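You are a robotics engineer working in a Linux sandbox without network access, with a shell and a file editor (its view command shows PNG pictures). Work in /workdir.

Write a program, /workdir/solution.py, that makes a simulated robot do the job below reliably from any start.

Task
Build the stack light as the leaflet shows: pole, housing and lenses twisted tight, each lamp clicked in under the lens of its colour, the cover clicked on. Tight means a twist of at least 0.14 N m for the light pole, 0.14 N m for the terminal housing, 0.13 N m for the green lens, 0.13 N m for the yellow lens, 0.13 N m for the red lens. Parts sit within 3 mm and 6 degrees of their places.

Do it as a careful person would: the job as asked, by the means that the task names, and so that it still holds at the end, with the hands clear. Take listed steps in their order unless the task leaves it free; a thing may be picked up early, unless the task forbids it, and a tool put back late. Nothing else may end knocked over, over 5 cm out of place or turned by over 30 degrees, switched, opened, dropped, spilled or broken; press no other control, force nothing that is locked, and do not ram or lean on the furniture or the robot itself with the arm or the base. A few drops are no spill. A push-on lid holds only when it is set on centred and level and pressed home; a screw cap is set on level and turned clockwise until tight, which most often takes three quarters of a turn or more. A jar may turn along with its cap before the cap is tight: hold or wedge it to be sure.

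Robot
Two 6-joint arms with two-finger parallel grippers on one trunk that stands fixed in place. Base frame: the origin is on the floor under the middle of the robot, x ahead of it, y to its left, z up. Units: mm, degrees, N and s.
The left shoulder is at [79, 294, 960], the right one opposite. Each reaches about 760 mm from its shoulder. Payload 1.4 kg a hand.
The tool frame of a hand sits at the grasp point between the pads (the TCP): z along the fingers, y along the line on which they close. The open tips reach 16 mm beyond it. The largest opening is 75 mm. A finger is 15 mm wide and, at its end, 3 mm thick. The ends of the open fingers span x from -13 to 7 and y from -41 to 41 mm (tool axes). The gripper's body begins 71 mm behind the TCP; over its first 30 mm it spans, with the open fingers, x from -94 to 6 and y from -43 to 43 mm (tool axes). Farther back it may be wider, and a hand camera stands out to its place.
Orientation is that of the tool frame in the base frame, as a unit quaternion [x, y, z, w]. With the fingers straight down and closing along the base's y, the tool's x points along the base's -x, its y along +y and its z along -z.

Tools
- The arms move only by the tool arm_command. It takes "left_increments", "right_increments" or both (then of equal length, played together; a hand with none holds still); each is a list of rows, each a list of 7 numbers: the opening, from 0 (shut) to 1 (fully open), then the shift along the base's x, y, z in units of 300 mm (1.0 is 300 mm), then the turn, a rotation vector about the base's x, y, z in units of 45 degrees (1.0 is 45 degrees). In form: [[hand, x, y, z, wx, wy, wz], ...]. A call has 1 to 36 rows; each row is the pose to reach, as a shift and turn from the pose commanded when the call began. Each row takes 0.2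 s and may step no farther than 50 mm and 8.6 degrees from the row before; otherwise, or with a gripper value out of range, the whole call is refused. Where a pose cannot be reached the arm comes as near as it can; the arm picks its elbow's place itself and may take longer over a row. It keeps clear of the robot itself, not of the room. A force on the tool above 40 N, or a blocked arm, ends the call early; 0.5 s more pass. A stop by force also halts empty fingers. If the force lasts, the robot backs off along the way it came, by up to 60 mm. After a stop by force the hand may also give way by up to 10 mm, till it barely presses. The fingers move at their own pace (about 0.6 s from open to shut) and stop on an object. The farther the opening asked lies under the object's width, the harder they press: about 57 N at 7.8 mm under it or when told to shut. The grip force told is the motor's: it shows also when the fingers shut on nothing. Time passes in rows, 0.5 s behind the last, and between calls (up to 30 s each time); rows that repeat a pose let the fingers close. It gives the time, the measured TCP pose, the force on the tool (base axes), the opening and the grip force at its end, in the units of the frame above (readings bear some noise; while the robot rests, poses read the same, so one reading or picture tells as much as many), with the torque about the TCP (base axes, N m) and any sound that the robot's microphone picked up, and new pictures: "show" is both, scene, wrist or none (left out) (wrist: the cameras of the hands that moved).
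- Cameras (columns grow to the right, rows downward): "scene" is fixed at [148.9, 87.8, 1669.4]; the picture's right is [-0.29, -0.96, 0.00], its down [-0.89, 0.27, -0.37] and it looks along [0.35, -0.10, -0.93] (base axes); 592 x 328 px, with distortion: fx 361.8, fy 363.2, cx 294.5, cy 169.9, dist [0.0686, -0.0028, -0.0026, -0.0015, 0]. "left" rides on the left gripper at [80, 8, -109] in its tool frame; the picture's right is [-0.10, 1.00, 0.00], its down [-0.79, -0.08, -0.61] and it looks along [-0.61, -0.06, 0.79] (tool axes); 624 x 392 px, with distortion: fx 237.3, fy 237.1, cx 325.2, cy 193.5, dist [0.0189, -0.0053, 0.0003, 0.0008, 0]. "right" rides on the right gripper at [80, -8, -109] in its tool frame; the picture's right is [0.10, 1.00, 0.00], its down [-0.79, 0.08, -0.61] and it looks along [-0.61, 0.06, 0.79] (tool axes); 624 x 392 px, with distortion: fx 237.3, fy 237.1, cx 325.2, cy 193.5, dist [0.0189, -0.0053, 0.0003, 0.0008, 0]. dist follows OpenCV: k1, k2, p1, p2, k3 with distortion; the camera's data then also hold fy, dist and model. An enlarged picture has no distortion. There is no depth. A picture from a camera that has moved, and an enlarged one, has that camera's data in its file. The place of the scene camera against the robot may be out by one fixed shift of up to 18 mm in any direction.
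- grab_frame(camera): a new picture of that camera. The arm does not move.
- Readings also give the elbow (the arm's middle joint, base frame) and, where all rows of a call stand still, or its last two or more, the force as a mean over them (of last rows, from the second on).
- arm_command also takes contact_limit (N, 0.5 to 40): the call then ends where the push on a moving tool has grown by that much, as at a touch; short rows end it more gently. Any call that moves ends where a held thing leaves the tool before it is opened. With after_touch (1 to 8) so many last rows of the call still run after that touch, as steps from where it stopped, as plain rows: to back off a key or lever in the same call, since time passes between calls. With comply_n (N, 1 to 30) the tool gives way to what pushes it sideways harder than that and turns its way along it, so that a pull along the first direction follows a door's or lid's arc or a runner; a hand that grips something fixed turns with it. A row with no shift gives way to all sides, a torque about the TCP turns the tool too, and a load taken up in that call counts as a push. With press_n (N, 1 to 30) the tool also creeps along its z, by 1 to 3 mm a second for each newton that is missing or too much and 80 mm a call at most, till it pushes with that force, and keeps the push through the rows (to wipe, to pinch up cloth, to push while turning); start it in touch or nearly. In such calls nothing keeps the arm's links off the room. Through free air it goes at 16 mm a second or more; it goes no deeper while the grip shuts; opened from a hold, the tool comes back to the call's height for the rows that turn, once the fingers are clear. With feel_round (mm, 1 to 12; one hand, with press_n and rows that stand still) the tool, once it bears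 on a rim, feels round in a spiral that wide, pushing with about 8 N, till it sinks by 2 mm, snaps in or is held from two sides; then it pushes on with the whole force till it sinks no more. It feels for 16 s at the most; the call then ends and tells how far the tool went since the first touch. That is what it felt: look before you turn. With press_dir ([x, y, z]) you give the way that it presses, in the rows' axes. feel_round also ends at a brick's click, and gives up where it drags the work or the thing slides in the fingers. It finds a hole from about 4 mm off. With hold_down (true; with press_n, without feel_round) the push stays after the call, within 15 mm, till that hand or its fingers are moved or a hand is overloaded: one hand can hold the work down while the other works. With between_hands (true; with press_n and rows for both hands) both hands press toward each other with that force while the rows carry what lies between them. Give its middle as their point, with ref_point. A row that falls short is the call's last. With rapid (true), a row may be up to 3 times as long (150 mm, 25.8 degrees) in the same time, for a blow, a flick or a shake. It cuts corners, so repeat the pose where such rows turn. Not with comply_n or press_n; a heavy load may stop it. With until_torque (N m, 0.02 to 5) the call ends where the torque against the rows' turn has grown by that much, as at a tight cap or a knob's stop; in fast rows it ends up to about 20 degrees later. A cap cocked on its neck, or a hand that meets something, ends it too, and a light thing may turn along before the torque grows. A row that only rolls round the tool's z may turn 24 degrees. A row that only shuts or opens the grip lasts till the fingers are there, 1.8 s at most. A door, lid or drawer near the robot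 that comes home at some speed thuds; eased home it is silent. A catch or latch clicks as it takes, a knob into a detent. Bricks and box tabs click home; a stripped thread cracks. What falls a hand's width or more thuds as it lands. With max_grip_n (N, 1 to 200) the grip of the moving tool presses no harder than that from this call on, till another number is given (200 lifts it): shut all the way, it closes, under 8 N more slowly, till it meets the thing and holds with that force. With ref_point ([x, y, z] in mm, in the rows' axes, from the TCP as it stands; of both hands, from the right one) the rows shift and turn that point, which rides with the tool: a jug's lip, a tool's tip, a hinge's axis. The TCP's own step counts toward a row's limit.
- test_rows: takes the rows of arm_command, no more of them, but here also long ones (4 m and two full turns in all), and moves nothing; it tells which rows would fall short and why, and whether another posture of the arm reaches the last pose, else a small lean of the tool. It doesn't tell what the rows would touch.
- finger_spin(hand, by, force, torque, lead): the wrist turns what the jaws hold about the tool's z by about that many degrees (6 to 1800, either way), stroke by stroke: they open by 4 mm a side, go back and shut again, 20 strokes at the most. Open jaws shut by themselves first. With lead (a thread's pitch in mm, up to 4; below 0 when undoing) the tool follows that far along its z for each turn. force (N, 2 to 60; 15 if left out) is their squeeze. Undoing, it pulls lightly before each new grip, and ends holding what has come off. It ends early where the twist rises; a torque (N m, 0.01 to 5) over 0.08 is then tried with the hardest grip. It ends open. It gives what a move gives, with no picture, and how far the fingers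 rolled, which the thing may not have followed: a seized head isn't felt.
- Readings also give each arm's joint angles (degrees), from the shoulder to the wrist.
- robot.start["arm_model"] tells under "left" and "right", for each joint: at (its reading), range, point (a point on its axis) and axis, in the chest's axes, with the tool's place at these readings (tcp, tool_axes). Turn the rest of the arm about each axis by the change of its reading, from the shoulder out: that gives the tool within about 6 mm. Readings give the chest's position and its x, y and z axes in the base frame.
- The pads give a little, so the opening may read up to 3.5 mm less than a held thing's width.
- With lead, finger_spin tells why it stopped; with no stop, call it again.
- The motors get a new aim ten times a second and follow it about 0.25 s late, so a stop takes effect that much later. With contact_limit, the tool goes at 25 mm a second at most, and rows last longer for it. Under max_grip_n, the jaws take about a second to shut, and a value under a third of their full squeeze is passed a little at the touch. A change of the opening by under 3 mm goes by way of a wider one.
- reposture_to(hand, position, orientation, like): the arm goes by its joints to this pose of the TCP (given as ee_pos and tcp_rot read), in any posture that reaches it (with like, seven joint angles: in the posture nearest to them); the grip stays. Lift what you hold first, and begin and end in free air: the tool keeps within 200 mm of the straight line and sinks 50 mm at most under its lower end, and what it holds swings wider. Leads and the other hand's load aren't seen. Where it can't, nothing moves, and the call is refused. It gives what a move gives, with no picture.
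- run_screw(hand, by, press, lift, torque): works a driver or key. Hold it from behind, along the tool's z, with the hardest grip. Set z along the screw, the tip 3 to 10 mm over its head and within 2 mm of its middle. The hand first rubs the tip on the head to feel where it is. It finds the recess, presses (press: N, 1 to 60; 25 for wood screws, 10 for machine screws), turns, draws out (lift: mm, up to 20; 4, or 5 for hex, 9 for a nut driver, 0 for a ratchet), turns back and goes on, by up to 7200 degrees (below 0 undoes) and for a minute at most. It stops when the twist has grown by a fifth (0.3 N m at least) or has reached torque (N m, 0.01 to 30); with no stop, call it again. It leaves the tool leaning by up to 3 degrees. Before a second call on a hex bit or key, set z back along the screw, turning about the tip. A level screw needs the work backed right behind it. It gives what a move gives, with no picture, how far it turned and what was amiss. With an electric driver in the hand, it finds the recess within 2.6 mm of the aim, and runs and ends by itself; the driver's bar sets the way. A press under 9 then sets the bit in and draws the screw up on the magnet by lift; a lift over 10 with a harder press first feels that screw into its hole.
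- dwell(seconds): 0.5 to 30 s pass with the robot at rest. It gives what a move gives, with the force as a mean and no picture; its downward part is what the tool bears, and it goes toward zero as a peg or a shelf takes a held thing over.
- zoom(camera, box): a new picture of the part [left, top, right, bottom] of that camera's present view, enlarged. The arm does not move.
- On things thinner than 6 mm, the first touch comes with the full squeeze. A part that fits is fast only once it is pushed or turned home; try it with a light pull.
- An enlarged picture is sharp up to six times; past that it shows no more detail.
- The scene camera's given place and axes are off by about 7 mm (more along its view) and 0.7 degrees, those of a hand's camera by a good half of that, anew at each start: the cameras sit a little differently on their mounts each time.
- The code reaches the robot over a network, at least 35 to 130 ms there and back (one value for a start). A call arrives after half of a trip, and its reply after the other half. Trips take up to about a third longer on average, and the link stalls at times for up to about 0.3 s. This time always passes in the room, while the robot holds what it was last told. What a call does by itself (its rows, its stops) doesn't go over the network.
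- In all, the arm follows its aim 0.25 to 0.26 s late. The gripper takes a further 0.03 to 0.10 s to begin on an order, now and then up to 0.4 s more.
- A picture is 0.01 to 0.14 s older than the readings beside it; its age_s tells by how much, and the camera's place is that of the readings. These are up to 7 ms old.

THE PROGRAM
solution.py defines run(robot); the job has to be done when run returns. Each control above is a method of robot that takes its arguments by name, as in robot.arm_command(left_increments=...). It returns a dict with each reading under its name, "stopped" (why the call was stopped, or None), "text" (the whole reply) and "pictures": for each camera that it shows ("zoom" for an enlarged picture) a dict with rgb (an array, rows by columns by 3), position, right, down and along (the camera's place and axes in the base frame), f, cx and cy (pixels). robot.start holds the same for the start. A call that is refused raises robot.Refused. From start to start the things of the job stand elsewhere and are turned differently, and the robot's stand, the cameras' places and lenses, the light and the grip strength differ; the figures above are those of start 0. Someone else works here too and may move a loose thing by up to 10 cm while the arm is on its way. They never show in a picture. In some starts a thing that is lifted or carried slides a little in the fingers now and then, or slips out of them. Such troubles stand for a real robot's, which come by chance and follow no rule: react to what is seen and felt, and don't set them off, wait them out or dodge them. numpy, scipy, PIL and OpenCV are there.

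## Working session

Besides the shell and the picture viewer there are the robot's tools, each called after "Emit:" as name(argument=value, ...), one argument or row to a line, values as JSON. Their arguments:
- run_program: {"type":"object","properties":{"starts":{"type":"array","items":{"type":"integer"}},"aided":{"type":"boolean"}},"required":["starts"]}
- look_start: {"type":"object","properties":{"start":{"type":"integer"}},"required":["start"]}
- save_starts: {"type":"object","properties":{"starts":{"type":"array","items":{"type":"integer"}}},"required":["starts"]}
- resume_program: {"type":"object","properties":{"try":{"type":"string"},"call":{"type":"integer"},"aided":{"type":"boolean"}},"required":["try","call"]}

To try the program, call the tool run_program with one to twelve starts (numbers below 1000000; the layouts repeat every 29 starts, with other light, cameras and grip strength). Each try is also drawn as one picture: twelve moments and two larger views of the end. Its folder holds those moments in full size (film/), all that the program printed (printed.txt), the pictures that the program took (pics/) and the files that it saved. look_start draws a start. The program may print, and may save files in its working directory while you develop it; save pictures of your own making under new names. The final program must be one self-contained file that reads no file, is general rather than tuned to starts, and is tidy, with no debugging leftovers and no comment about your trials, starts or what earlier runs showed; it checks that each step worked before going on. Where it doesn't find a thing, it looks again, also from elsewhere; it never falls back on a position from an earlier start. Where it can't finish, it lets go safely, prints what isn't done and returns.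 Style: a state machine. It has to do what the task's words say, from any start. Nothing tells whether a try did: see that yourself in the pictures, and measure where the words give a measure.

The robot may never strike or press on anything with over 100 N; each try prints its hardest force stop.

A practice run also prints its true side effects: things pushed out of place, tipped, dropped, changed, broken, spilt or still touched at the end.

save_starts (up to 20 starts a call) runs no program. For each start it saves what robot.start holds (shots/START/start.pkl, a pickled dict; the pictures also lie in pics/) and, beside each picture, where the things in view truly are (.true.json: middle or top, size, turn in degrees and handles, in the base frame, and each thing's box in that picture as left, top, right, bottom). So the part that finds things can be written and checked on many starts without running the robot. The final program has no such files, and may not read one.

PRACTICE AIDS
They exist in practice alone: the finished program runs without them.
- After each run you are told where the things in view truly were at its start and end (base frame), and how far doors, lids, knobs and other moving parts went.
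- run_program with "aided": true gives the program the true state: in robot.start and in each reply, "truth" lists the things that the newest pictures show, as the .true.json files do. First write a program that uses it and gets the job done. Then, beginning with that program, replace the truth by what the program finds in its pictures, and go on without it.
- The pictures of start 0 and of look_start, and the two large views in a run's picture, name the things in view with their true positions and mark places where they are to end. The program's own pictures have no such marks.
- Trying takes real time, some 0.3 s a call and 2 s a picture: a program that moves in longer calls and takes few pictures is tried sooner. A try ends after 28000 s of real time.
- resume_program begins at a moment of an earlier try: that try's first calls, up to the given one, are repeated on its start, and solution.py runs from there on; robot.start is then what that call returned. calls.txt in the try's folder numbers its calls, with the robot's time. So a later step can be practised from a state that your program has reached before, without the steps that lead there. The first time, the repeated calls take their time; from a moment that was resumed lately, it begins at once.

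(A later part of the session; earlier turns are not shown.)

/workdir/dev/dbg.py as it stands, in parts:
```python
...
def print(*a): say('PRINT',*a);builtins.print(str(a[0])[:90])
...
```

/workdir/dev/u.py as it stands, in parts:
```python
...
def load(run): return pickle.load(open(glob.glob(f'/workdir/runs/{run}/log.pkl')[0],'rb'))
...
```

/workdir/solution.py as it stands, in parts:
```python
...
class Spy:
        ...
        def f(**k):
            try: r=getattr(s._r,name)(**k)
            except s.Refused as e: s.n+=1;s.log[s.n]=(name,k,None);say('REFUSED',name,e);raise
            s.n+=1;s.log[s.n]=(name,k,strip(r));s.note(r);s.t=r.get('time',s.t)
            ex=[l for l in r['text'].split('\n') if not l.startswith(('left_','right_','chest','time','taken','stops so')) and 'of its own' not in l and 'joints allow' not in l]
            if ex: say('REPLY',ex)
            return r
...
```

```bash
cd /workdir; cat dev/ed.py dev/ev.py dev/l.sh dev/o.py; ls dev exp runs; python3 dev/ev.py 022
```

```text
def sub(f,a,b,n=1):
    import glob
    if len(f)==1: f=glob.glob(f'/workdir/src/{f}_*.py')[0]
    s=open(f).read();assert s.count(a)>=1,(f,a);assert n==0 or s.count(a)==1,(f,a,'many');open(f,'w').write(s.replace(a,b))
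def between(f,a,b,new):
    import glob
    if len(f)==1: f=glob.glob(f'/workdir/src/{f}_*.py')[0]
    s=open(f).read();i=s.index(a);j=s.index(b,i+1) if b else len(s);open(f,'w').write(s[:i]+new+s[j:])
import sys,glob,re
for d in sorted(glob.glob(f'/workdir/runs/{sys.argv[1]}*'),key=lambda d:int(d.split('start')[1])):
    L=open(d+'/log.txt').read().split('\n');print('==',d[14:],L[-2][:60]);st='';lo='';snd=''
    for i,l in enumerate(L):
        w=l.split()
        if 'STATE' in l: st=w[3]+' '+w[4]
        if ' obs ' in l: lo=l
        if 'heard' in l: snd+=f" {w[0]}:{st[:2]}{st[-1]}:{re.search('heard: ([a-z, ]*)',l)[1]}"
        if 'JUMP' in l: print('  ',st,l[:100])
        if 'PRINT' in l and 'built' not in l and 'Not done' not in l:
            q=re.findall(r'\w\?\[[^]]*\]t\d+',L[i+1]);print('  ',w[0],st,l.split('): ',1)[-1][:60].replace(' from its place',''),'|',' '.join(lo.split()[3:])[:60] if 'gone' in l or 'seen' in l else re.sub('.*can: ','',L[i-1])[:90] if 'REPLY' in L[i-1] and 'reach' in l else '',*q)
    print('   sounds',snd)
#!/bin/bash
# l.sh run from to [exclude regex]
awk -v a=$2 -v b=$3 '($1+0>=a && $1+0<=b) || $1!~/^[0-9]+$/' /workdir/runs/$1/log.txt | grep -Ev "${4:-xxxx}" | cut -c1-${W:-150}
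from u import *
run=sys.argv[1];ims=[]
for n in sys.argv[2:]:
    f=glob.glob(f'/workdir/runs/{run}/pics/{int(n[1:]):03d}_*.png')[0] if n[0]=='r' else f'/tmp/o{int(n[1:]):04d}.jpg' if n[0]=='t' else f'/workdir/runs/{run}/o{int(n):04d}.jpg'
    im=cv2.imread(f);im=im[::-1,::-1].copy() if n[0]=='r' else im;cv2.putText(im,n,(5,20),0,.7,(0,0,255),2);ims.append(im)
sheet(ims,min(len(ims),2 if len(ims)==4 else 3),rgb=False,scale=1 if len(ims) in(1,2,4) else .8)
dev:
cal1.pkl
cal1.py
cal2.py
cal3.pkl
cal3.py
cal4.py
cams.pkl
dbg.py
ed.py
ev.py
fing.py
fing2.py
j2.py
j3.py
jl.py
kin0.py
l.sh
lay.py
lay2.py
o.py
off.py
ov.py
prof.py
proj0.py
reach.py
sheet.py
sheet0.png
sheet1.png
sheet2.png
sv.pkl
t1.py
t10.py
t11.py
t12.py
t13.py
t14.py
t15.py
t16.py
t2.py
t3.py
t4.py
t5.py
t6.py
t7.py
t8.py
t9.py
u.py
v.png

exp:
x1.py

runs:
002_start1
004_start1
005_start0
006_start0
006_start29
006_start58
007_start0
007_start29
008_start0
009_start0
010_start0
011_start0
012_start0
013_start0
014_start0
015_start0
016_start0
017_start1
017_start10
017_start14
017_start18
017_start20
017_start21
017_start25
017_start28
017_start3
017_start5
017_start7
018_start0
019_start0
019_start1
019_start3
020_start0
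020_start28
020_start3
021_start3
022_start0
022_start1
022_start2
022_start3
022_start4
022_start5
022_start6
022_start7
022_start8
022_start9
== 022_start0 725 1477s real 2142.31 cpu 96.99
   pick g 319 666s JUMP green lamp 0.5 0.84 [ 1.54 -0.79 -0.    0.    0.    0.  ]
   set_on g 345 727s JUMP green lamp 0.65 0.77 [-0.92 -0.17  1.34  0.01  0.01 -0.01]
   press g 348 731s JUMP green lamp 0.59 0.74 [-1.35 -0.07  1.35  0.03  0.   -0.02]
   press g 353 738s JUMP green lamp 0.71 0.97 [ 0.79 -0.28 -0.32  0.01 -0.01 -0.  ]
   press y 492 1033s JUMP yellow lamp 0.72 0.86 [ 0.62 -0.37 -1.29  0.   -0.   -0.  ]
   561 pick r the red lamp is gone | left x3.8 r0.45 r?[610.0, 109.0, 757.0]t0
   pick r 568 1174s JUMP red lamp 0.33 0.46 [ 0.36 -0.   -0.    0.    0.    0.  ]
   pick r 570 1177s JUMP red lamp 0.59 0.84 [ 1.39 -0.52 -0.    0.    0.   -0.  ]
   set_on r 595 1240s JUMP red lamp 0.75 0.91 [-0.11 -0.02  0.94 -0.02  0.    0.01]
   press r 610 1261s JUMP red lamp 0.65 0.87 [ 0.72 -0.25 -1.35  0.01 -0.02 -0.  ]
   sounds  344:seg:snap 483:sey:snap 601:ser:snap 713:seC:snap
== 022_start1 167 386s real 481.91 cpu 51.27
   62 pick P the light pole is gone | left x2.8 P0.01 P?[685.0, 162.0, 769.0]t0
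   80 pick P the light pole is gone | left x2.7 P0.23 P?[685.0, 162.0, 769.0]t0
   92 pick P the light pole is gone | left x2.8 P0.05 P?[685.0, 162.0, 769.0]t0
   110 pick P the light pole is gone | left x2.7 P0.05 P?[685.0, 162.0, 769.0]t0
   128 pick P the light pole is gone | left x2.8 P0.01 P?[685.0, 162.0, 769.0]t0
   143 pick P the light pole is gone | left x2.8 P0.05 P?[685.0, 162.0, 769.0]t0
   158 pick P the light pole is gone | left x2.8 P0.09 P?[685.0, 162.0, 769.0]t0
   sounds 
== 022_start2 755 1481s real 2199.41 cpu 103.45
   pick G 379 768s JUMP green lens 0.71 0.9 [-1.21 -4.41  0.    0.   -0.   -0.  ]
   pick y 463 927s JUMP yellow lamp 0.6 0.79 [ 1.04  0.37 -0.   -0.   -0.   -0.  ]
   574 pick r the red lamp is gone | right x4.3 r0.17 r?[616.0, -199.0, 757.0]t0
   pick r 583 1158s JUMP red lamp 0.71 0.9 [ 0.84  0.84 -0.    0.    0.   -0.  ]
   pick r 607 1207s JUMP red lamp 0.74 0.92 [-0.13 -1.92 -0.    0.   -0.   -0.  ]
   press r 644 1276s JUMP red lamp 0.6 0.72 [-1.66 -0.05  1.02  0.06  0.01 -0.03]
   sounds  365:prg:snap 505:pry:snap 643:prr:snap 743:seC:snap
== 022_start3 803 1636s real 2365.86 cpu 116.83
   42 pick F stopped in row 3 (left hand): the arm was blocked; the comma | 
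   44 recover F stopped in row 3 (left hand): the arm was blocked; the comma | 
   set_down F 49 109s JUMP light foot 0.34 0.88 [-1.14  0.04  0.56  0.07 -0.   -0.07]
   set_on g 388 801s JUMP green lamp 0.74 0.89 [ 0.16 -0.01 -0.92 -0.02 -0.02  0.01]
   press g 407 838s JUMP green lamp 0.69 0.86 [-1.23  0.23  1.87  0.01 -0.01 -0.  ]
   479 pick y the yellow lamp is gone | left x3.9 y0.24 Y0.92 y?[520.0, -38.0, 757.0]t0
   set_on y 533 1103s JUMP yellow lamp 0.54 0.67 [-0.91 -0.26  1.4   0.01  0.01 -0.01]
   press y 541 1114s JUMP yellow lamp 0.66 0.81 [ 0.33 -0.26 -0.27 -0.01  0.01  0.  ]
   set_on Y 581 1194s JUMP yellow lens 0.33 1.0 [ 1.79  0.01 -0.44 -0.05  0.    0.03]
   642 set_on r no view of the light was found | 
   pick r 659 1363s JUMP red lamp 0.78 0.95 [ 0.36 -1.66 -0.    0.   -0.    0.  ]
   sounds  405:prg:snap 532:sey:snap 678:ser:snap 791:seC:snap
== 022_start4 812 1567s real 2333.98 cpu 119.05
   twist P 107 205s JUMP light pole 0.46 0.59 [-0.    0.03 -0.43 -0.    0.02 -0.  ]
   pick H 192 385s JUMP terminal housing 0.66 0.79 [ 0.26 -0.15 -0.    0.   -0.   -0.  ]
   337 pick g the green lamp is gone | left x3.9 g0.52 r0.50 R0.95 g?[345.0, -31.0, 757.0]t0
   pick g 351 699s JUMP green lamp 0.47 0.79 [ 0.43 -0.14 -0.    0.    0.    0.  ]
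   set_on g 379 764s JUMP green lamp 0.77 0.92 [-0.46 -0.11  1.18 -0.01  0.    0.01]
   401 pick G the green lens is gone | right x1.8 G0.16 G?[684.0, -82.0, 766.0]t0
   pick G 412 827s JUMP green lens 0.01 0.9 [ 4.64  0.17 -0.    0.    0.   -0.  ]
   412 pick G a pose is out of reach | 
   416 pick G the green lens is gone | right x1.8 G0.02 G?[684.0, -82.0, 766.0]t0
   pick G 423 844s JUMP green lens 0.03 0.52 [ 1.65  0.08 -0.01  0.    0.   -0.  ]
   423 pick G a pose is out of reach | 
   425 pick G the green lens is gone | right x1.0 G0.01 G?[684.0, -82.0, 766.0]t0
   432 pick G the green lens is gone | right x2.2 G0.01 G?[684.0, -82.0, 766.0]t0
   542 pick y the yellow lamp is gone | left x3.9 y0.31 C0.80 y?[594.0, 34.0, 757.0]t0
   set_on r 695 1351s JUMP red lamp 0.61 0.74 [-1.1  -0.19  1.01  0.03  0.01 -0.01]
   sounds  391:prg:snap 593:sey:snap 694:ser:snap 800:seC:snap
== 022_start5 467 1026s real 1312.86 cpu 156.5
   35 pick F the light foot is gone | left x1.9 F0.01 P0.83 G1.00 r1.00 C1.00 F?[434.0, 131.0, 754.0]t0
   230 pick H stopped in row 10 (left hand): the held thing left the tool; | 
   265 pick H the terminal housing is gone | right x3.6 H0.01 H?[274.0, -251.0, 760.0]t180
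   294 pick H the terminal housing is gone | right x3.5 H0.02 H?[274.0, -251.0, 760.0]t180
   323 pick H the terminal housing is gone | right x3.5 H0.02 H?[274.0, -251.0, 760.0]t180
   351 search H a part was not found |  H?[274.0, -251.0, 760.0]t180
   380 search H a part was not found |  H?[274.0, -251.0, 760.0]t180
   410 pick H the terminal housing is gone | right x3.5 H0.02 H?[274.0, -251.0, 760.0]t180
   439 pick H the terminal housing is gone | right x3.5 H0.02 H?[274.0, -251.0, 760.0]t180
   sounds 
== 022_start6 757 1511s real 2253.01 cpu 135.18
   32 pick F the light pole is gone | left x1.0 F0.96 P0.00 y0.93 R0.98 P?[415.0, -50.0, 769.0]t0
   39 pick F the light pole is gone | left x1.0 F0.96 P0.08 y0.98 R0.99 P?[415.0, -50.0, 769.0]t0
   47 pick F the light pole is gone | left x1.0 F0.95 P0.20 y0.94 R0.98 P?[415.0, -50.0, 769.0]t0
   58 pick F the light foot is gone | left x1.7 F0.01 G1.00 R0.98 F?[504.0, 7.0, 754.0]t0
   pick g 370 794s JUMP green lamp 0.53 0.71 [ 0.26 -0.09 -0.   -0.   -0.   -0.  ]
   press g 393 831s JUMP green lamp 0.71 0.83 [-1.   -0.09  1.54  0.01  0.   -0.  ]
   pick y 461 947s JUMP yellow lamp 0.15 0.78 [ 1.89 -1.78 -0.    0.    0.    0.  ]
   press y 487 984s JUMP yellow lamp 0.32 0.48 [-0.02  0.09  0.15  0.01  0.01  0.  ]
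   560 pick r the red lamp is gone | left x4.3 r0.40 r?[346.0, 37.0, 757.0]t0
   571 pick r the red lamp is gone | left x4.2 r0.44 r?[346.0, 37.0, 757.0]t0
   pick r 581 1182s JUMP red lamp 0.38 0.9 [ 1.77 -0.65 -0.   -0.   -0.   -0.  ]
   set_on r 594 1206s JUMP red lamp 0.77 0.9 [-0.72  0.09  2.13 -0.02 -0.01  0.01]
   press r 620 1260s JUMP red lamp 0.61 0.8 [-0.99  0.2   0.68  0.03 -0.01 -0.01]
   641 set_on R no view of the light was found | 
   sounds  392:prg:snap 477:sey:snap 616:ser:snap 745:seC:snap
== 022_start7 245 460s real 645.0 cpu 55.32
   70 set_on P a pose was out of reach | row 25 (row 25: the arm would meet the robot's body; short by 17.0 mm and 2.0 degrees)"]
   98 set_on P a pose was out of reach | row 1 (row 1: the arm would meet the robot's body; short by 4.0 mm and 0.0 degrees)"]
   121 pick P stopped in row 10 (right hand): the held thing left the tool | 
   145 set_on P a pose was out of reach | row 25 (row 25: the arm would meet the robot's body; short by 18.0 mm and 2.0 degrees)"]
   173 set_on P a pose was out of reach | row 2 (row 2: the arm would meet the robot's body; short by 10.0 mm and 0.0 degrees)"]
   203 set_on P a pose was out of reach | row 1 (row 1: the arm would meet the robot's body; short by 4.0 mm and 0.0 degrees)"]
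   231 set_on P a pose was out of reach | row 1 (row 1: the arm would meet the robot's body; short by 5.0 mm and 0.0 degrees)"]
   sounds 
== 022_start8 825 1628s real 2479.91 cpu 122.84
   32 pick F the terminal housing is gone | left x1.0 F0.97 P0.68 H0.00 G0.99 y0.95 Y0.99 r1.00 C1.00 H?[434.0, 154.0, 760.0]t0
   set_on g 383 792s JUMP green lamp 0.61 0.82 [-0.17  0.01  0.63 -0.01  0.    0.01]
   set_on g 386 797s JUMP green lamp 0.7 0.86 [ 0.01  0.04  0.3  -0.02 -0.    0.02]
   set_on g 402 826s JUMP green lamp 0.64 0.82 [-0.52  0.03  1.11 -0.01  0.    0.01]
   492 pick y the yellow lamp is gone | left x3.9 y0.33 r0.94 y?[607.0, 31.0, 757.0]t0
   500 pick y the yellow lamp is gone | left x1.0 y0.20 r0.03 R0.01 y?[607.0, 31.0, 757.0]t0 r?[677.0, 67.0, 757.0]t0
   510 pick y the yellow lamp is gone | left x3.8 y0.19 r0.00 y?[607.0, 31.0, 757.0]t0
   press y 551 1116s JUMP yellow lamp 0.59 0.78 [-1.18 -0.02  1.84  0.01 -0.   -0.01]
   press y 556 1122s JUMP yellow lamp 0.72 0.88 [ 0.66 -0.26 -2.13  0.06 -0.02 -0.  ]
   pick r 633 1270s JUMP red lamp 0.73 0.86 [ 2.18 -1.42 -0.   -0.    0.   -0.  ]
   press r 688 1376s JUMP red lamp 0.57 0.73 [-1.17  0.05  1.92  0.01 -0.01 -0.  ]
   sounds  416:prg:snap 550:pry:snap 684:ser:snap 816:prC:snap
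== 022_start9 668 1278s real 2012.45 cpu 97.59
   pick g 298 614s JUMP green lamp 0.77 0.9 [ 0.73 -1.4  -0.   -0.   -0.   -0.  ]
   set_on g 314 645s JUMP green lamp 0.67 0.84 [-0.31 -0.05  0.92 -0.01 -0.    0.01]
   set_on g 330 682s JUMP green lamp 0.53 0.67 [-0.64 -0.26  1.16 -0.    0.    0.  ]
   press g 333 686s JUMP green lamp 0.54 0.75 [-0.99 -0.28  1.3   0.01  0.01 -0.01]
   press g 338 693s JUMP green lamp 0.65 0.79 [ 0.63 -0.35 -0.7   0.01 -0.01 -0.  ]
   set_on y 417 833s JUMP yellow lamp 0.69 0.9 [-0.45 -0.21  1.02 -0.    0.01  0.  ]
   set_on y 424 844s JUMP yellow lamp 0.55 0.71 [-0.98  0.07  1.37  0.01 -0.01 -0.01]
   press y 427 848s JUMP yellow lamp 0.55 0.71 [-0.73 -0.07  1.05  0.   -0.   -0.  ]
   press y 432 855s JUMP yellow lamp 0.62 0.87 [ 0.76 -0.34 -0.94  0.   -0.01 -0.  ]
   488 pick r the red lamp is gone | right x3.9 r0.27 r?[559.0, -119.0, 757.0]t0
   pick r 497 964s JUMP red lamp 0.6 0.89 [ 0.8  1.2 -0.   0.  -0.  -0. ]
   pick r 524 1018s JUMP red lamp 0.72 0.89 [ 0.9  -1.72  0.    0.    0.    0.  ]
   set_on r 541 1046s JUMP red lamp 0.56 0.76 [-1.4  -0.14  1.11  0.04  0.01 -0.02]
   sounds  329:seg:snap 423:sey:snap 540:ser:snap 656:seC:snap
```

```bash
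cd /workdir/dev; cat u.py; python3 o.py 022_start2 574 r574 583 r583; cp v.png v1.png; python3 o.py 022_start8 492 r492 551 r551; cp v.png v2.png
```

```text
import pickle, numpy as np, cv2, glob, json, sys
def load(run): return pickle.load(open(glob.glob(f'/workdir/runs/{run}/log.pkl')[0],'rb'))
def sheet(ims,n=3,name='/workdir/dev/v.png',scale=1,rgb=True):
    H=max(i.shape[0] for i in ims);W=max(i.shape[1] for i in ims)
    ims=[np.pad(i,((0,H-i.shape[0]),(0,W-i.shape[1]),(0,0))) for i in ims]
    while len(ims)%n: ims.append(ims[0]*0)
    im=np.vstack([np.hstack(ims[i:i+n]) for i in range(0,len(ims),n)])
    if scale!=1: im=cv2.resize(im,None,fx=scale,fy=scale,interpolation=cv2.INTER_AREA if scale<1 else cv2.INTER_CUBIC)
    cv2.imwrite(name,im[:,:,::-1] if rgb else im)
def plot(series,title='',W=420,H=330,eq=False):
    im=np.full((H,W,3),255,np.uint8);P=np.vstack([np.c_[x,y] for x,y in series]);lo,hi=P.min(0),P.max(0);sp=hi-lo+1e-9
    if eq: sp=np.array([W-50,H-45])*max(sp/[W-50,H-45])
    f=lambda x,y:(int(40+(x-lo[0])/sp[0]*(W-50)),int(H-25-(y-lo[1])/sp[1]*(H-45)))
    for d in(0,1):
        st=10**np.floor(np.log10(sp[d]/2));st*=2 if sp[d]/st>9 else 1
        for v in np.arange(np.ceil(lo[d]/st),hi[d]/st+.01)*st:
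            a,b=(f(v,lo[1]),f(v,hi[1])) if d==0 else (f(lo[0],v),f(hi[0],v))
            cv2.line(im,a,b,(220,220,220));cv2.putText(im,f'{v:.3g}',(a[0]-8,H-8) if d==0 else (2,a[1]+3),0,.35,(0,0,0))
    for (x,y),c in zip(series,[(0,0,255),(255,0,0),(0,160,0),(0,0,0),(200,0,200),(0,180,180)]*3):
        for p in zip(x,y): cv2.circle(im,f(*p),2,c,-1)
    cv2.putText(im,title,(45,14),0,.5,(0,0,0));return imTraceback (most recent call last):
  File "/workdir/dev/o.py", line 4, in <module>
    f=glob.glob(f'/workdir/runs/{run}/pics/{int(n[1:]):03d}_*.png')[0] if n[0]=='r' else f'/tmp/o{int(n[1:]):04d}.jpg' if n[0]=='t' else f'/workdir/runs/{run}/o{int(n):04d}.jpg'
      ~~~~~~~~~~~~~~~~~~~~~~~~~~~~~~~~~~~~~~~~~~~~~~~~~~~~~~~~~~~~~^^^
IndexError: list index out of range
```

View /workdir/dev/v1.png

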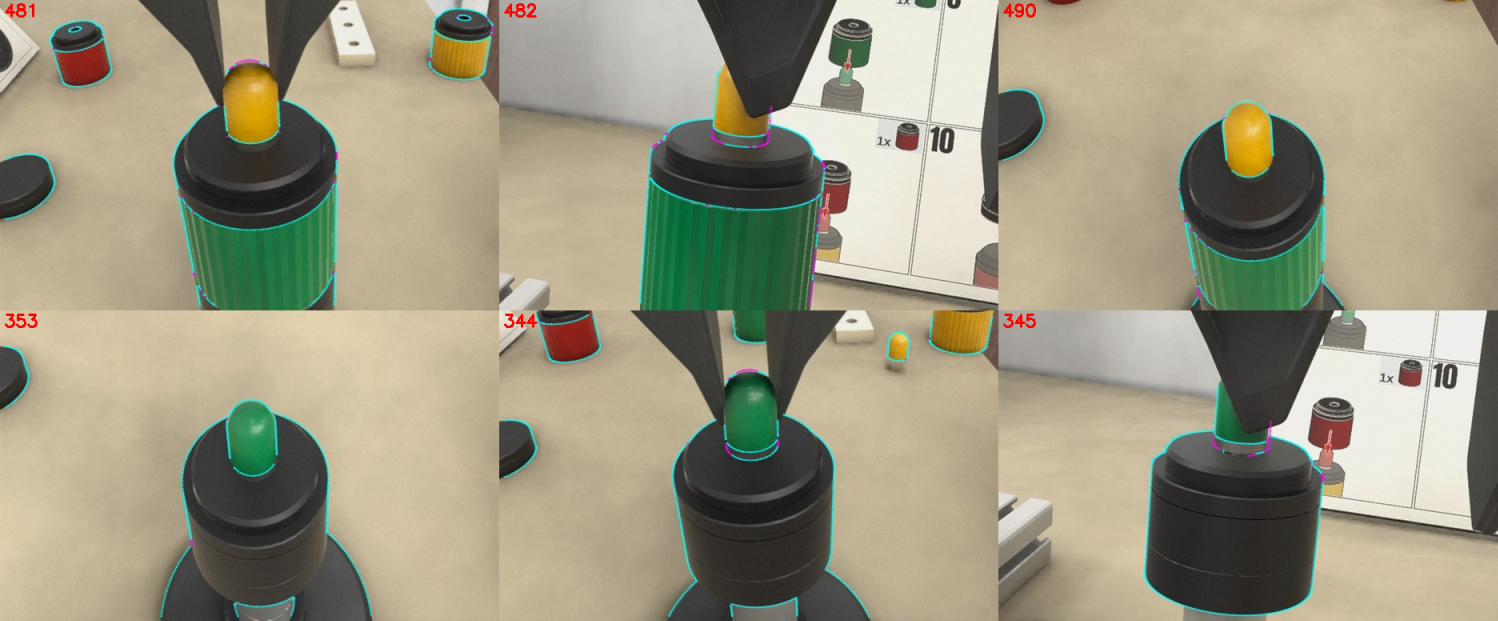

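View /workdir/dev/v2.png

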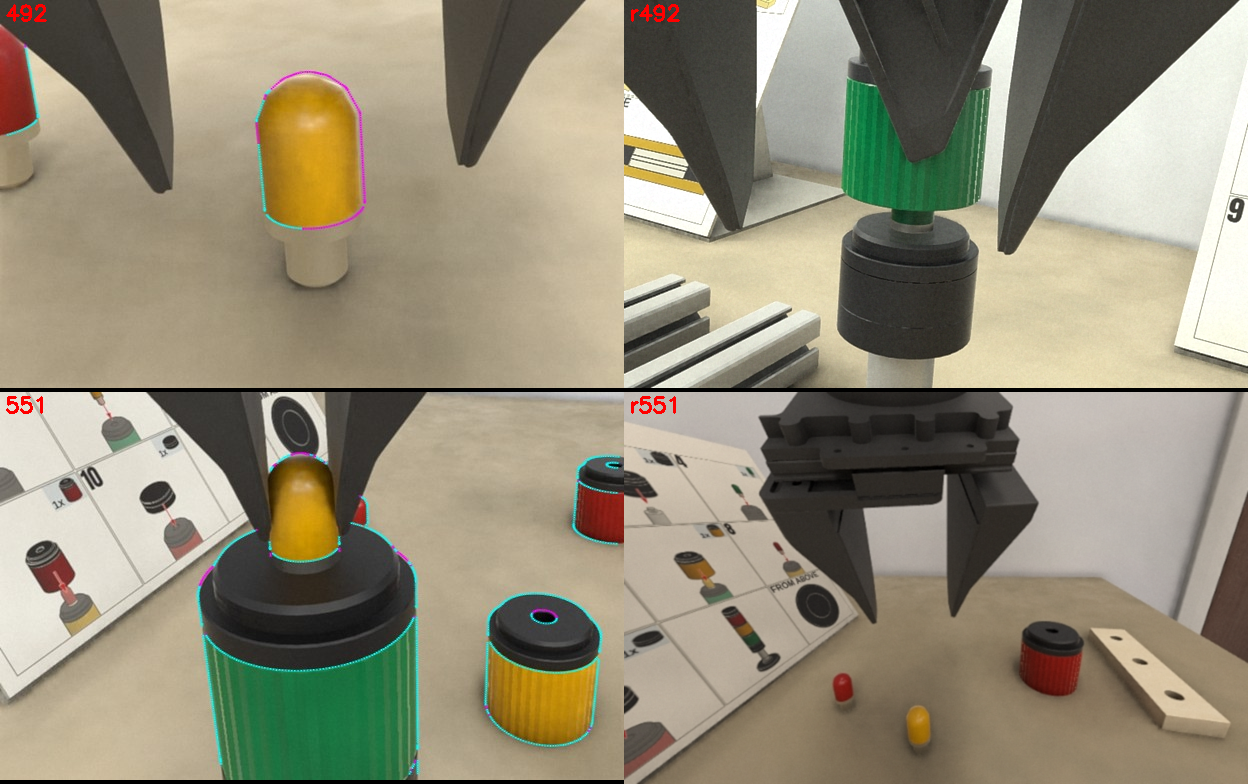

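```bash
cd /workdir; ls runs/022_start8/pics | head -12; ls runs/022_start8/pics | wc -l; ls runs/022_start8/pics | tail -4; sed -n 488,496p runs/022_start8/calls.txt | cut -c1-200; python3 - <<'E'
import pickle
L=pickle.load(open('/workdir/runs/022_start8/log.pkl','rb'))
print(L[492][0],L[492][1]); print({k:v for k,v in L[492][2].items() if k not in('truth',)})
E
```

```text
000_left.json
000_left.png
000_right.json
000_right.png
000_scene.json
000_scene.png
005_left.json
005_left.png
008_left.json
008_left.png
010_left.json
010_left.png
590
882_zoom.json
882_zoom.png
883_zoom.json
883_zoom.png
488 984.2 s zoom
489 986.8 s arm_command
490 990.8 s arm_command
491 994.8 s arm_command
492 994.9 s zoom
493 997.8 s arm_command
494 1000.6 s arm_command
495 1000.7 s grab_frame
496 1007.0 s arm_command
zoom {'camera': 'left', 'box': [255, 109, 415, 210]}
{'stopped': None, 'text': '3.85 times; it has an f, cx and cy of its own', '3.85 times; it has an f, cx and cy of its own': '', 'pictures': {'zoom': {'position': array([496.7,  93.6, 821.4]), 'right': array([0.4866, 0.8734, 0.0222]), 'down': array([ 0.313 , -0.198 ,  0.9289]), 'along': array([ 0.8156, -0.4451, -0.3697]), 'f': 913.8, 'cx': 274.7, 'cy': 324.7, 'age_s': 0.072, 'rgb': None}}}
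```

```bash
cd /workdir/dev; df -h /workdir /tmp | tail -2; cp ../solution.py sol022.py; cat >> u.py <<'E'
import functools
@functools.lru_cache(None)
def picmap(run):
    L=load(run);ns=[n for n in sorted(L) if n and L[n][2] and L[n][2]['pictures']]
    fs=[f for f in sorted(glob.glob(f'/workdir/runs/{run}/pics/*.png'),key=lambda f:int(f.split('/')[-1].split('_')[0])) if '/000_' not in f]
    fs=fs[len(fs)-len(ns):];return dict(zip(ns,fs))
def pic(run,n): return cv2.imread(picmap(run)[n])[:,:,::-1].copy()
E
sed -i "s|glob.glob(f'/workdir/runs/{run}/pics/{int(n\[1:\]):03d}_\*.png')\[0\]|picmap(run)[int(n[1:])]|" o.py; python3 o.py 022_start8 492 r492 510 r510; cp v.png v1.png;  python3 o.py 022_start2 574 r574 583 r583; cp v.png v2.png
```

```text
/dev/vda        252G  5.0G   77G   7% /
/dev/vda        252G  5.0G   77G   7% /
```

View /workdir/dev/v1.png

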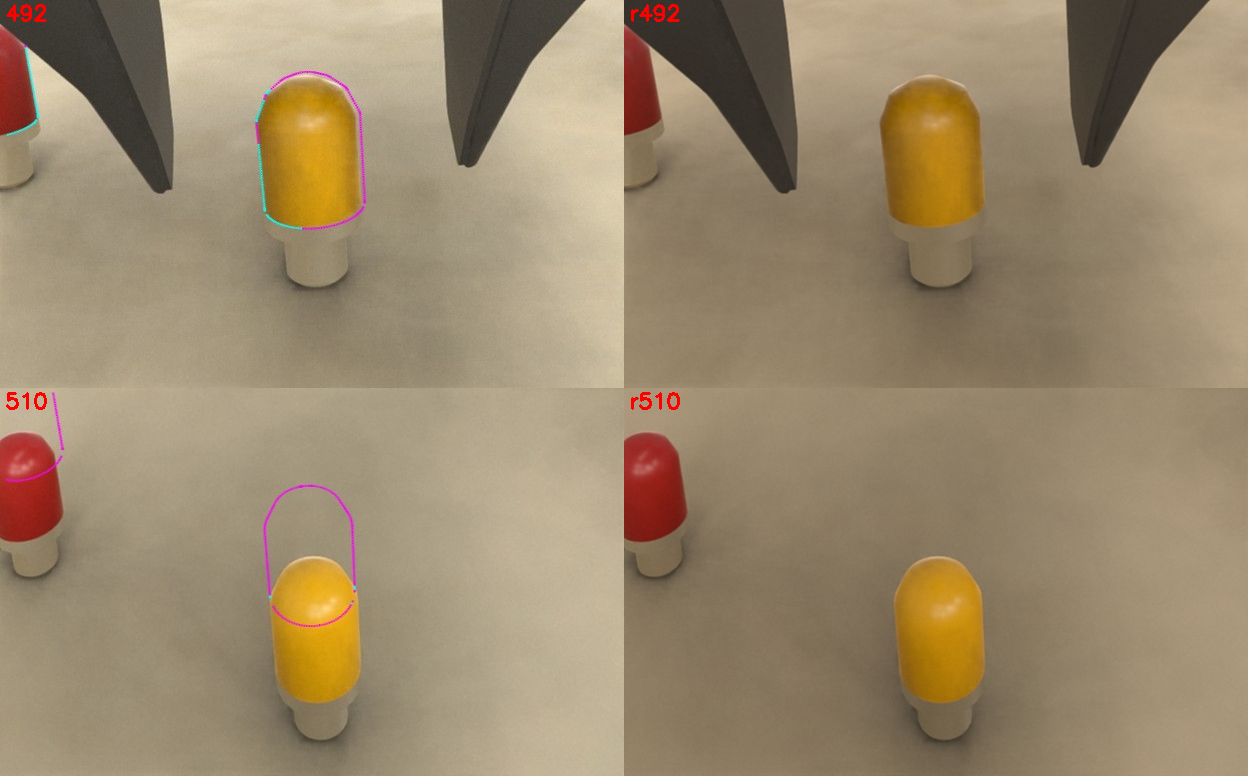

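View /workdir/dev/v2.png

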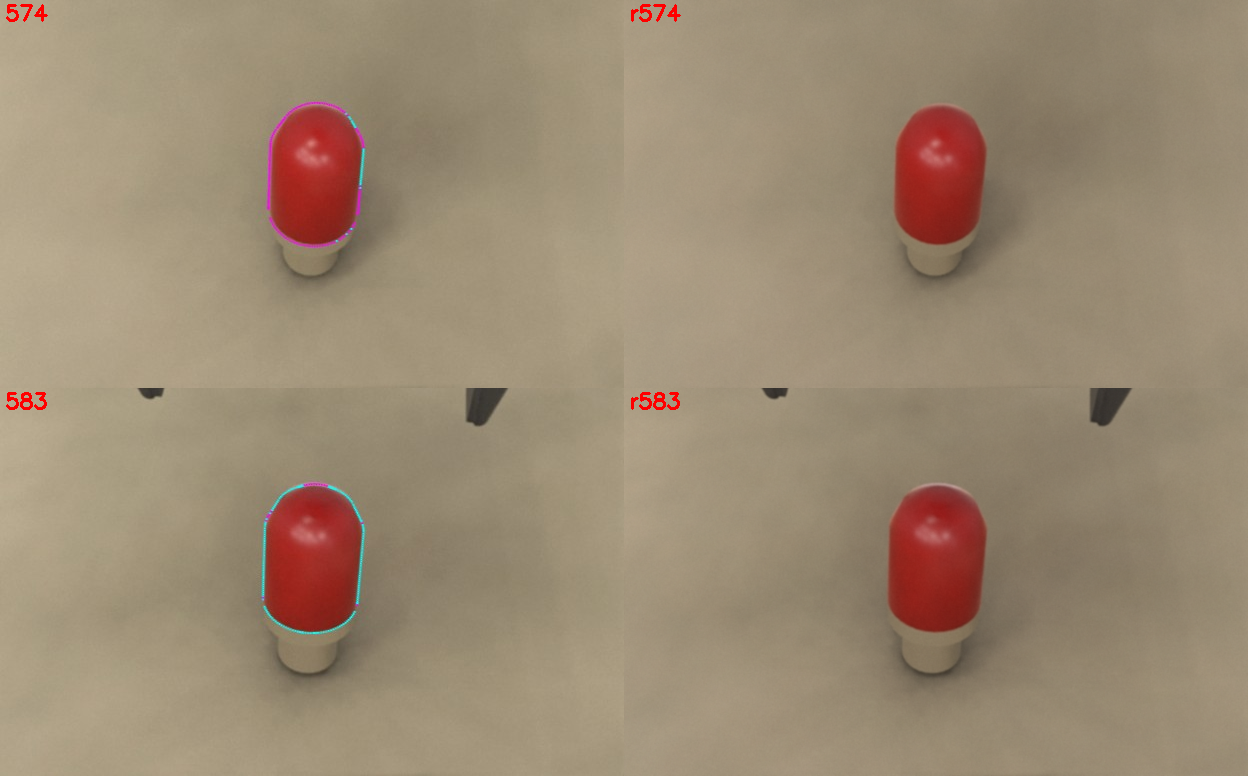

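```bash
cd /workdir/dev; python3 o.py 022_start1 61 62 79 80 r80 92; cp v.png v1.png;  python3 o.py 022_start4 400 401 411 412 415 416; cp v.png v2.png; ./l.sh 022_start8 484 520; ./l.sh 022_start1 55 82
```

```text
485 981s obs left x1.0 y1.00 r1.00 R0.99
486 981s obs left x3.7 y0.91 r0.98
486 981s pickmiss [ 0.44 -0.36 77.97]
488 984s obs left x3.8 y0.79 r1.00
488 984s obs left x3.8 y0.79 r1.00
488 984s pickmiss [ 0.15 -0.65 32.7 ]
490 991s settle l [ 0.04 -0.9   1.33 -0.69 -0.06  0.04] [-0.64 -0.46  2.54] 2.0 [14.23  6.09  1.04] 0
491 995s settle l [ 0.04 -0.09  0.13 -0.38 -0.02  0.04] [ 0.83 -0.98  0.73] 2.0 [14.26  6.09  1.03] 0
492 995s obs left x3.9 y0.34 r0.94
492 995s obs left x3.9 y0.33 r0.94
492 995s PRINT pick (yellow lamp): the yellow lamp is gone from its place
492 995s STATE recover y  F2 P2 H3 g3 G3 y?[607.0, 31.0, 757.0]t0 Y2 r3 R2 C3
493 998s STATE plan y  F2 P2 H3 g3 G3 y?[607.0, 31.0, 757.0]t0 Y2 r3 R2 C3
493 998s STATE search y  F2 P2 H3 g3 G3 y?[607.0, 31.0, 757.0]t0 Y2 r3 R2 C3
495 1001s obs left x1.0 Y0.90 R1.00 C0.94
497 1007s obs right x1.0 F1.00 P0.78 H1.00 G0.77 Y0.99 r1.00 R0.98 C1.00
497 1007s claim y 2 1.74 [608.29  32.06 757.  ]
497 1007s obs left x1.0 y1.00 Y0.91 R1.00 C0.94
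497 1007s obs right x1.0 F1.00 P0.78 H1.00 G0.77 y0.71 Y0.99 r1.00 R0.98 C1.00
497 1007s STATE plan y  F2 P2 H3 g3 G3 y3 Y2 r3 R2 C3
497 1007s STATE pick y y left t33 None F2 P2 H3 g3 G3 y3 Y2 r3 R2 C3
500 1015s obs left x1.0 y0.04 r0.05 R0.01
500 1015s obs left x1.0 y0.20 r0.03 R0.01
500 1015s PRINT pick (yellow lamp): the yellow lamp is gone from its place
500 1015s STATE recover y  F2 P2 H3 g3 G3 y?[607.0, 31.0, 757.0]t0 Y2 r?[677.0, 67.0, 757.0]t0 R2 C3
500 1015s STATE plan y  F2 P2 H3 g3 G3 y?[607.0, 31.0, 757.0]t0 Y2 r?[677.0, 67.0, 757.0]t0 R2 C3
500 1015s STATE search y  F2 P2 H3 g3 G3 y?[607.0, 31.0, 757.0]t0 Y2 r?[677.0, 67.0, 757.0]t0 R2 C3
502 1018s obs left x1.0 Y0.90 R1.00 C0.98
504 1023s obs right x1.0 F1.00 P0.75 H0.98 G0.79 Y0.99 R0.99 C1.00
504 1023s claim y 2 1.72 [609.36  31.94 757.  ]
504 1023s obs left x1.0 y0.97 Y0.91 R1.00 C0.98
504 1023s obs right x1.0 F1.00 P0.75 H0.98 G0.78 y0.76 Y0.99 R1.00 C1.00
506 1026s obs left x1.0 y0.96 Y0.85 R1.00 C0.97
506 1026s claim r 2 0.87 [680.3   66.73 757.  ]
506 1026s obs left x1.0 y1.00 Y0.90 R1.00 C0.98
506 1026s obs right x1.0 F1.00 P0.75 H0.98 G0.78 y0.71 Y0.99 r1.00 R1.00 C1.00
506 1026s obs left x1.0 y0.96 Y0.86 r1.00 R1.00 C0.95
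506 1026s STATE plan y  F2 P2 H3 g3 G3 y3 Y1 r2 R2 C3
506 1026s STATE pick y y left t33 None F2 P2 H3 g3 G3 y3 Y1 r2 R2 C3
509 1033s obs left x1.0 y0.08 r0.02 R0.06
509 1033s obs left x1.0 y0.39 r0.03 R0.04
510 1033s obs left x3.8 y0.01 r0.00
510 1033s obs left x3.8 y0.19 r0.00
510 1033s PRINT pick (yellow lamp): the yellow lamp is gone from its place
510 1033s STATE recover y  F2 P2 H3 g3 G3 y?[607.0, 31.0, 757.0]t0 Y1 r2 R2 C3
510 1033s STATE plan y  F2 P2 H3 g3 G3 y?[607.0, 31.0, 757.0]t0 Y1 r2 R2 C3
510 1033s STATE search y  F2 P2 H3 g3 G3 y?[607.0, 31.0, 757.0]t0 Y1 r2 R2 C3
512 1036s obs left x1.0 Y0.93 R0.98 C0.97
514 1041s obs right x1.0 F1.00 P0.75 H0.98 G0.80 Y0.97 r1.00 R1.00 C1.00
514 1041s claim y 2 1.66 [609.04  31.24 757.  ]
514 1041s obs left x1.0 y1.00 Y0.93 R0.98 C0.97
514 1041s obs right x1.0 F1.00 P0.75 H0.98 G0.81 y0.67 Y0.98 r1.00 R1.00 C1.00
514 1041s STATE plan y  F3 P3 H3 g3 G3 y3 Y1 r3 R1 C3
514 1041s STATE pick y y left t33 None F3 P3 H3 g3 G3 y3 Y1 r3 R1 C3
517 1049s obs left x1.0 y1.00 r1.00 R0.96
518 1049s obs left x3.8 y0.84 r0.86
518 1049s pickmiss [-3.22 -1.42 66.16]
520 1055s settle l [ 0.12 -0.75  1.17 -0.28  0.05 -0.02] [-1.99 -0.34  1.27] 9.25 [14.23  6.12  1.03] 0
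55 120s obs left x1.0 P0.67
55 120s obs left x1.0 P0.67
56 120s obs left x2.4 P0.64
56 120s obs left x2.4 P0.64
56 120s pickmiss [-0.95 -3.9  74.22]
58 123s obs left x2.6 P0.55
58 123s obs left x2.6 P0.55
58 123s pickmiss [ 0.07 -0.41 52.24]
60 130s settle l [-0.06 -0.29  0.1  -0.4  -0.15 -0.06] [ 1.8  -0.14  3.48] 2.0 [13.9   6.1   1.37] 0
61 134s settle l [-0.08  0.33 -0.53 -0.04  0.03  0.04] [1.89 0.51 0.03] 2.0 [13.93  6.09  1.36] 0
62 134s obs left x2.8 P0.01
62 134s obs left x2.8 P0.01
62 134s PRINT pick (light pole): the light pole is gone from its place
62 134s STATE recover P  F2 P?[685.0, 162.0, 769.0]t0 H3 g4 G3 y4 Y3 r3 R5 C4
63 137s STATE plan P  F2 P?[685.0, 162.0, 769.0]t0 H3 g4 G3 y4 Y3 r3 R5 C4
63 137s STATE search P  F2 P?[685.0, 162.0, 769.0]t0 H3 g4 G3 y4 Y3 r3 R5 C4
65 142s obs left x1.0 g0.95 Y0.91 R0.97
67 146s obs right x1.0 F0.97 H1.00 g1.00 G0.96 y0.57 Y0.96 r1.00 R1.00 C1.00
69 154s obs left x1.0 F1.00 H1.00 g1.00 Y1.00 r1.00
69 154s claim P 3 1.23 [686.75 165.   769.5 ]
69 154s obs left x1.0 P0.58 g0.95 Y0.94 R0.98
69 154s obs right x1.0 F0.97 P0.49 H1.00 g1.00 G0.96 y0.52 Y0.96 r1.00 R1.00 C1.00
69 154s obs left x1.0 F1.00 P0.96 H1.00 g1.00 Y1.00 r1.00
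69 154s STATE plan P  F2 P4 H3 g3 G3 y4 Y3 r3 R4 C3
69 154s STATE pick P P left t48 [405. -15. 740.] F2 P4 H3 g3 G3 y4 Y3 r3 R4 C3
71 162s obs left x1.0 P0.79
71 162s obs left x1.0 P0.78
72 162s obs left x2.4 P0.75
72 162s obs left x2.4 P0.76
72 162s pickmiss [-4.3  -2.48 69.69]
74 164s obs left x2.5 P0.61
74 164s obs left x2.5 P0.60
74 164s pickmiss [ 0.83  1.72 50.47]
76 171s settle l [-0.03  0.01 -0.58  0.2   0.21  0.21] [2.35 0.28 3.23] 2.0 [13.88  6.1   1.39] 0
77 176s settle l [-0.04 -0.42  0.3  -0.16 -0.    0.13] [0.43 0.27 2.98] 2.0 [13.84  6.08  1.39] 0
78 180s settle l [-0.05 -0.15  0.5  -0.12 -0.    0.01] [-1.53  0.85 -1.37] 2.0 [13.82  6.06  1.38] 0
79 184s settle l [-0.01 -0.14  0.45 -0.54 -0.    0.05] [-0.04  0.03 -0.07] 2.0 [13.84  6.07  1.39] 0
80 184s obs left x2.7 P0.23
80 184s obs left x2.7 P0.23
80 184s PRINT pick (light pole): the light pole is gone from its place
80 184s STATE recover P  F2 P?[685.0, 162.0, 769.0]t0 H3 g3 G3 y4 Y3 r3 R4 C3
81 187s STATE plan P  F2 P?[685.0, 162.0, 769.0]t0 H3 g3 G3 y4 Y3 r3 R4 C3
81 187s STATE search P  F2 P?[685.0, 162.0, 769.0]t0 H3 g3 G3 y4 Y3 r3 R4 C3[ WARN:0@0.007] global loadsave.cpp:275 findDecoder imread_('/workdir/runs/022_start1/o0061.jpg'): can't open/read file: check file path/integrity
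[ WARN:0@0.009] global loadsave.cpp:275 findDecoder imread_('/workdir/runs/022_start1/o0079.jpg'): can't open/read file: check file path/integrity
Traceback (most recent call last):
  File "/workdir/dev/o.py", line 6, in <module>
    sheet(ims,min(len(ims),2 if len(ims)==4 else 3),rgb=False,scale=1 if len(ims) in(1,2,4) else .8)
    ~~~~~^^^^^^^^^^^^^^^^^^^^^^^^^^^^^^^^^^^^^^^^^^^^^^^^^^^^^^^^^^^^^^^^^^^^^^^^^^^^^^^^^^^^^^^^^^^
  File "/workdir/dev/u.py", line 4, in sheet
    H=max(i.shape[0] for i in ims);W=max(i.shape[1] for i in ims)
  File "/workdir/dev/u.py", line 4, in <genexpr>
    H=max(i.shape[0] for i in ims);W=max(i.shape[1] for i in ims)
          ^^^^^^^
AttributeError: 'NoneType' object has no attribute 'shape'
[ WARN:0@0.009] global loadsave.cpp:275 findDecoder imread_('/workdir/runs/022_start4/o0411.jpg'): can't open/read file: check file path/integrity
Traceback (most recent call last):
  File "/workdir/dev/o.py", line 6, in <module>
    sheet(ims,min(len(ims),2 if len(ims)==4 else 3),rgb=False,scale=1 if len(ims) in(1,2,4) else .8)
    ~~~~~^^^^^^^^^^^^^^^^^^^^^^^^^^^^^^^^^^^^^^^^^^^^^^^^^^^^^^^^^^^^^^^^^^^^^^^^^^^^^^^^^^^^^^^^^^^
  File "/workdir/dev/u.py", line 4, in sheet
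    H=max(i.shape[0] for i in ims);W=max(i.shape[1] for i in ims)
  File "/workdir/dev/u.py", line 4, in <genexpr>
    H=max(i.shape[0] for i in ims);W=max(i.shape[1] for i in ims)
          ^^^^^^^
AttributeError: 'NoneType' object has no attribute 'shape'
```

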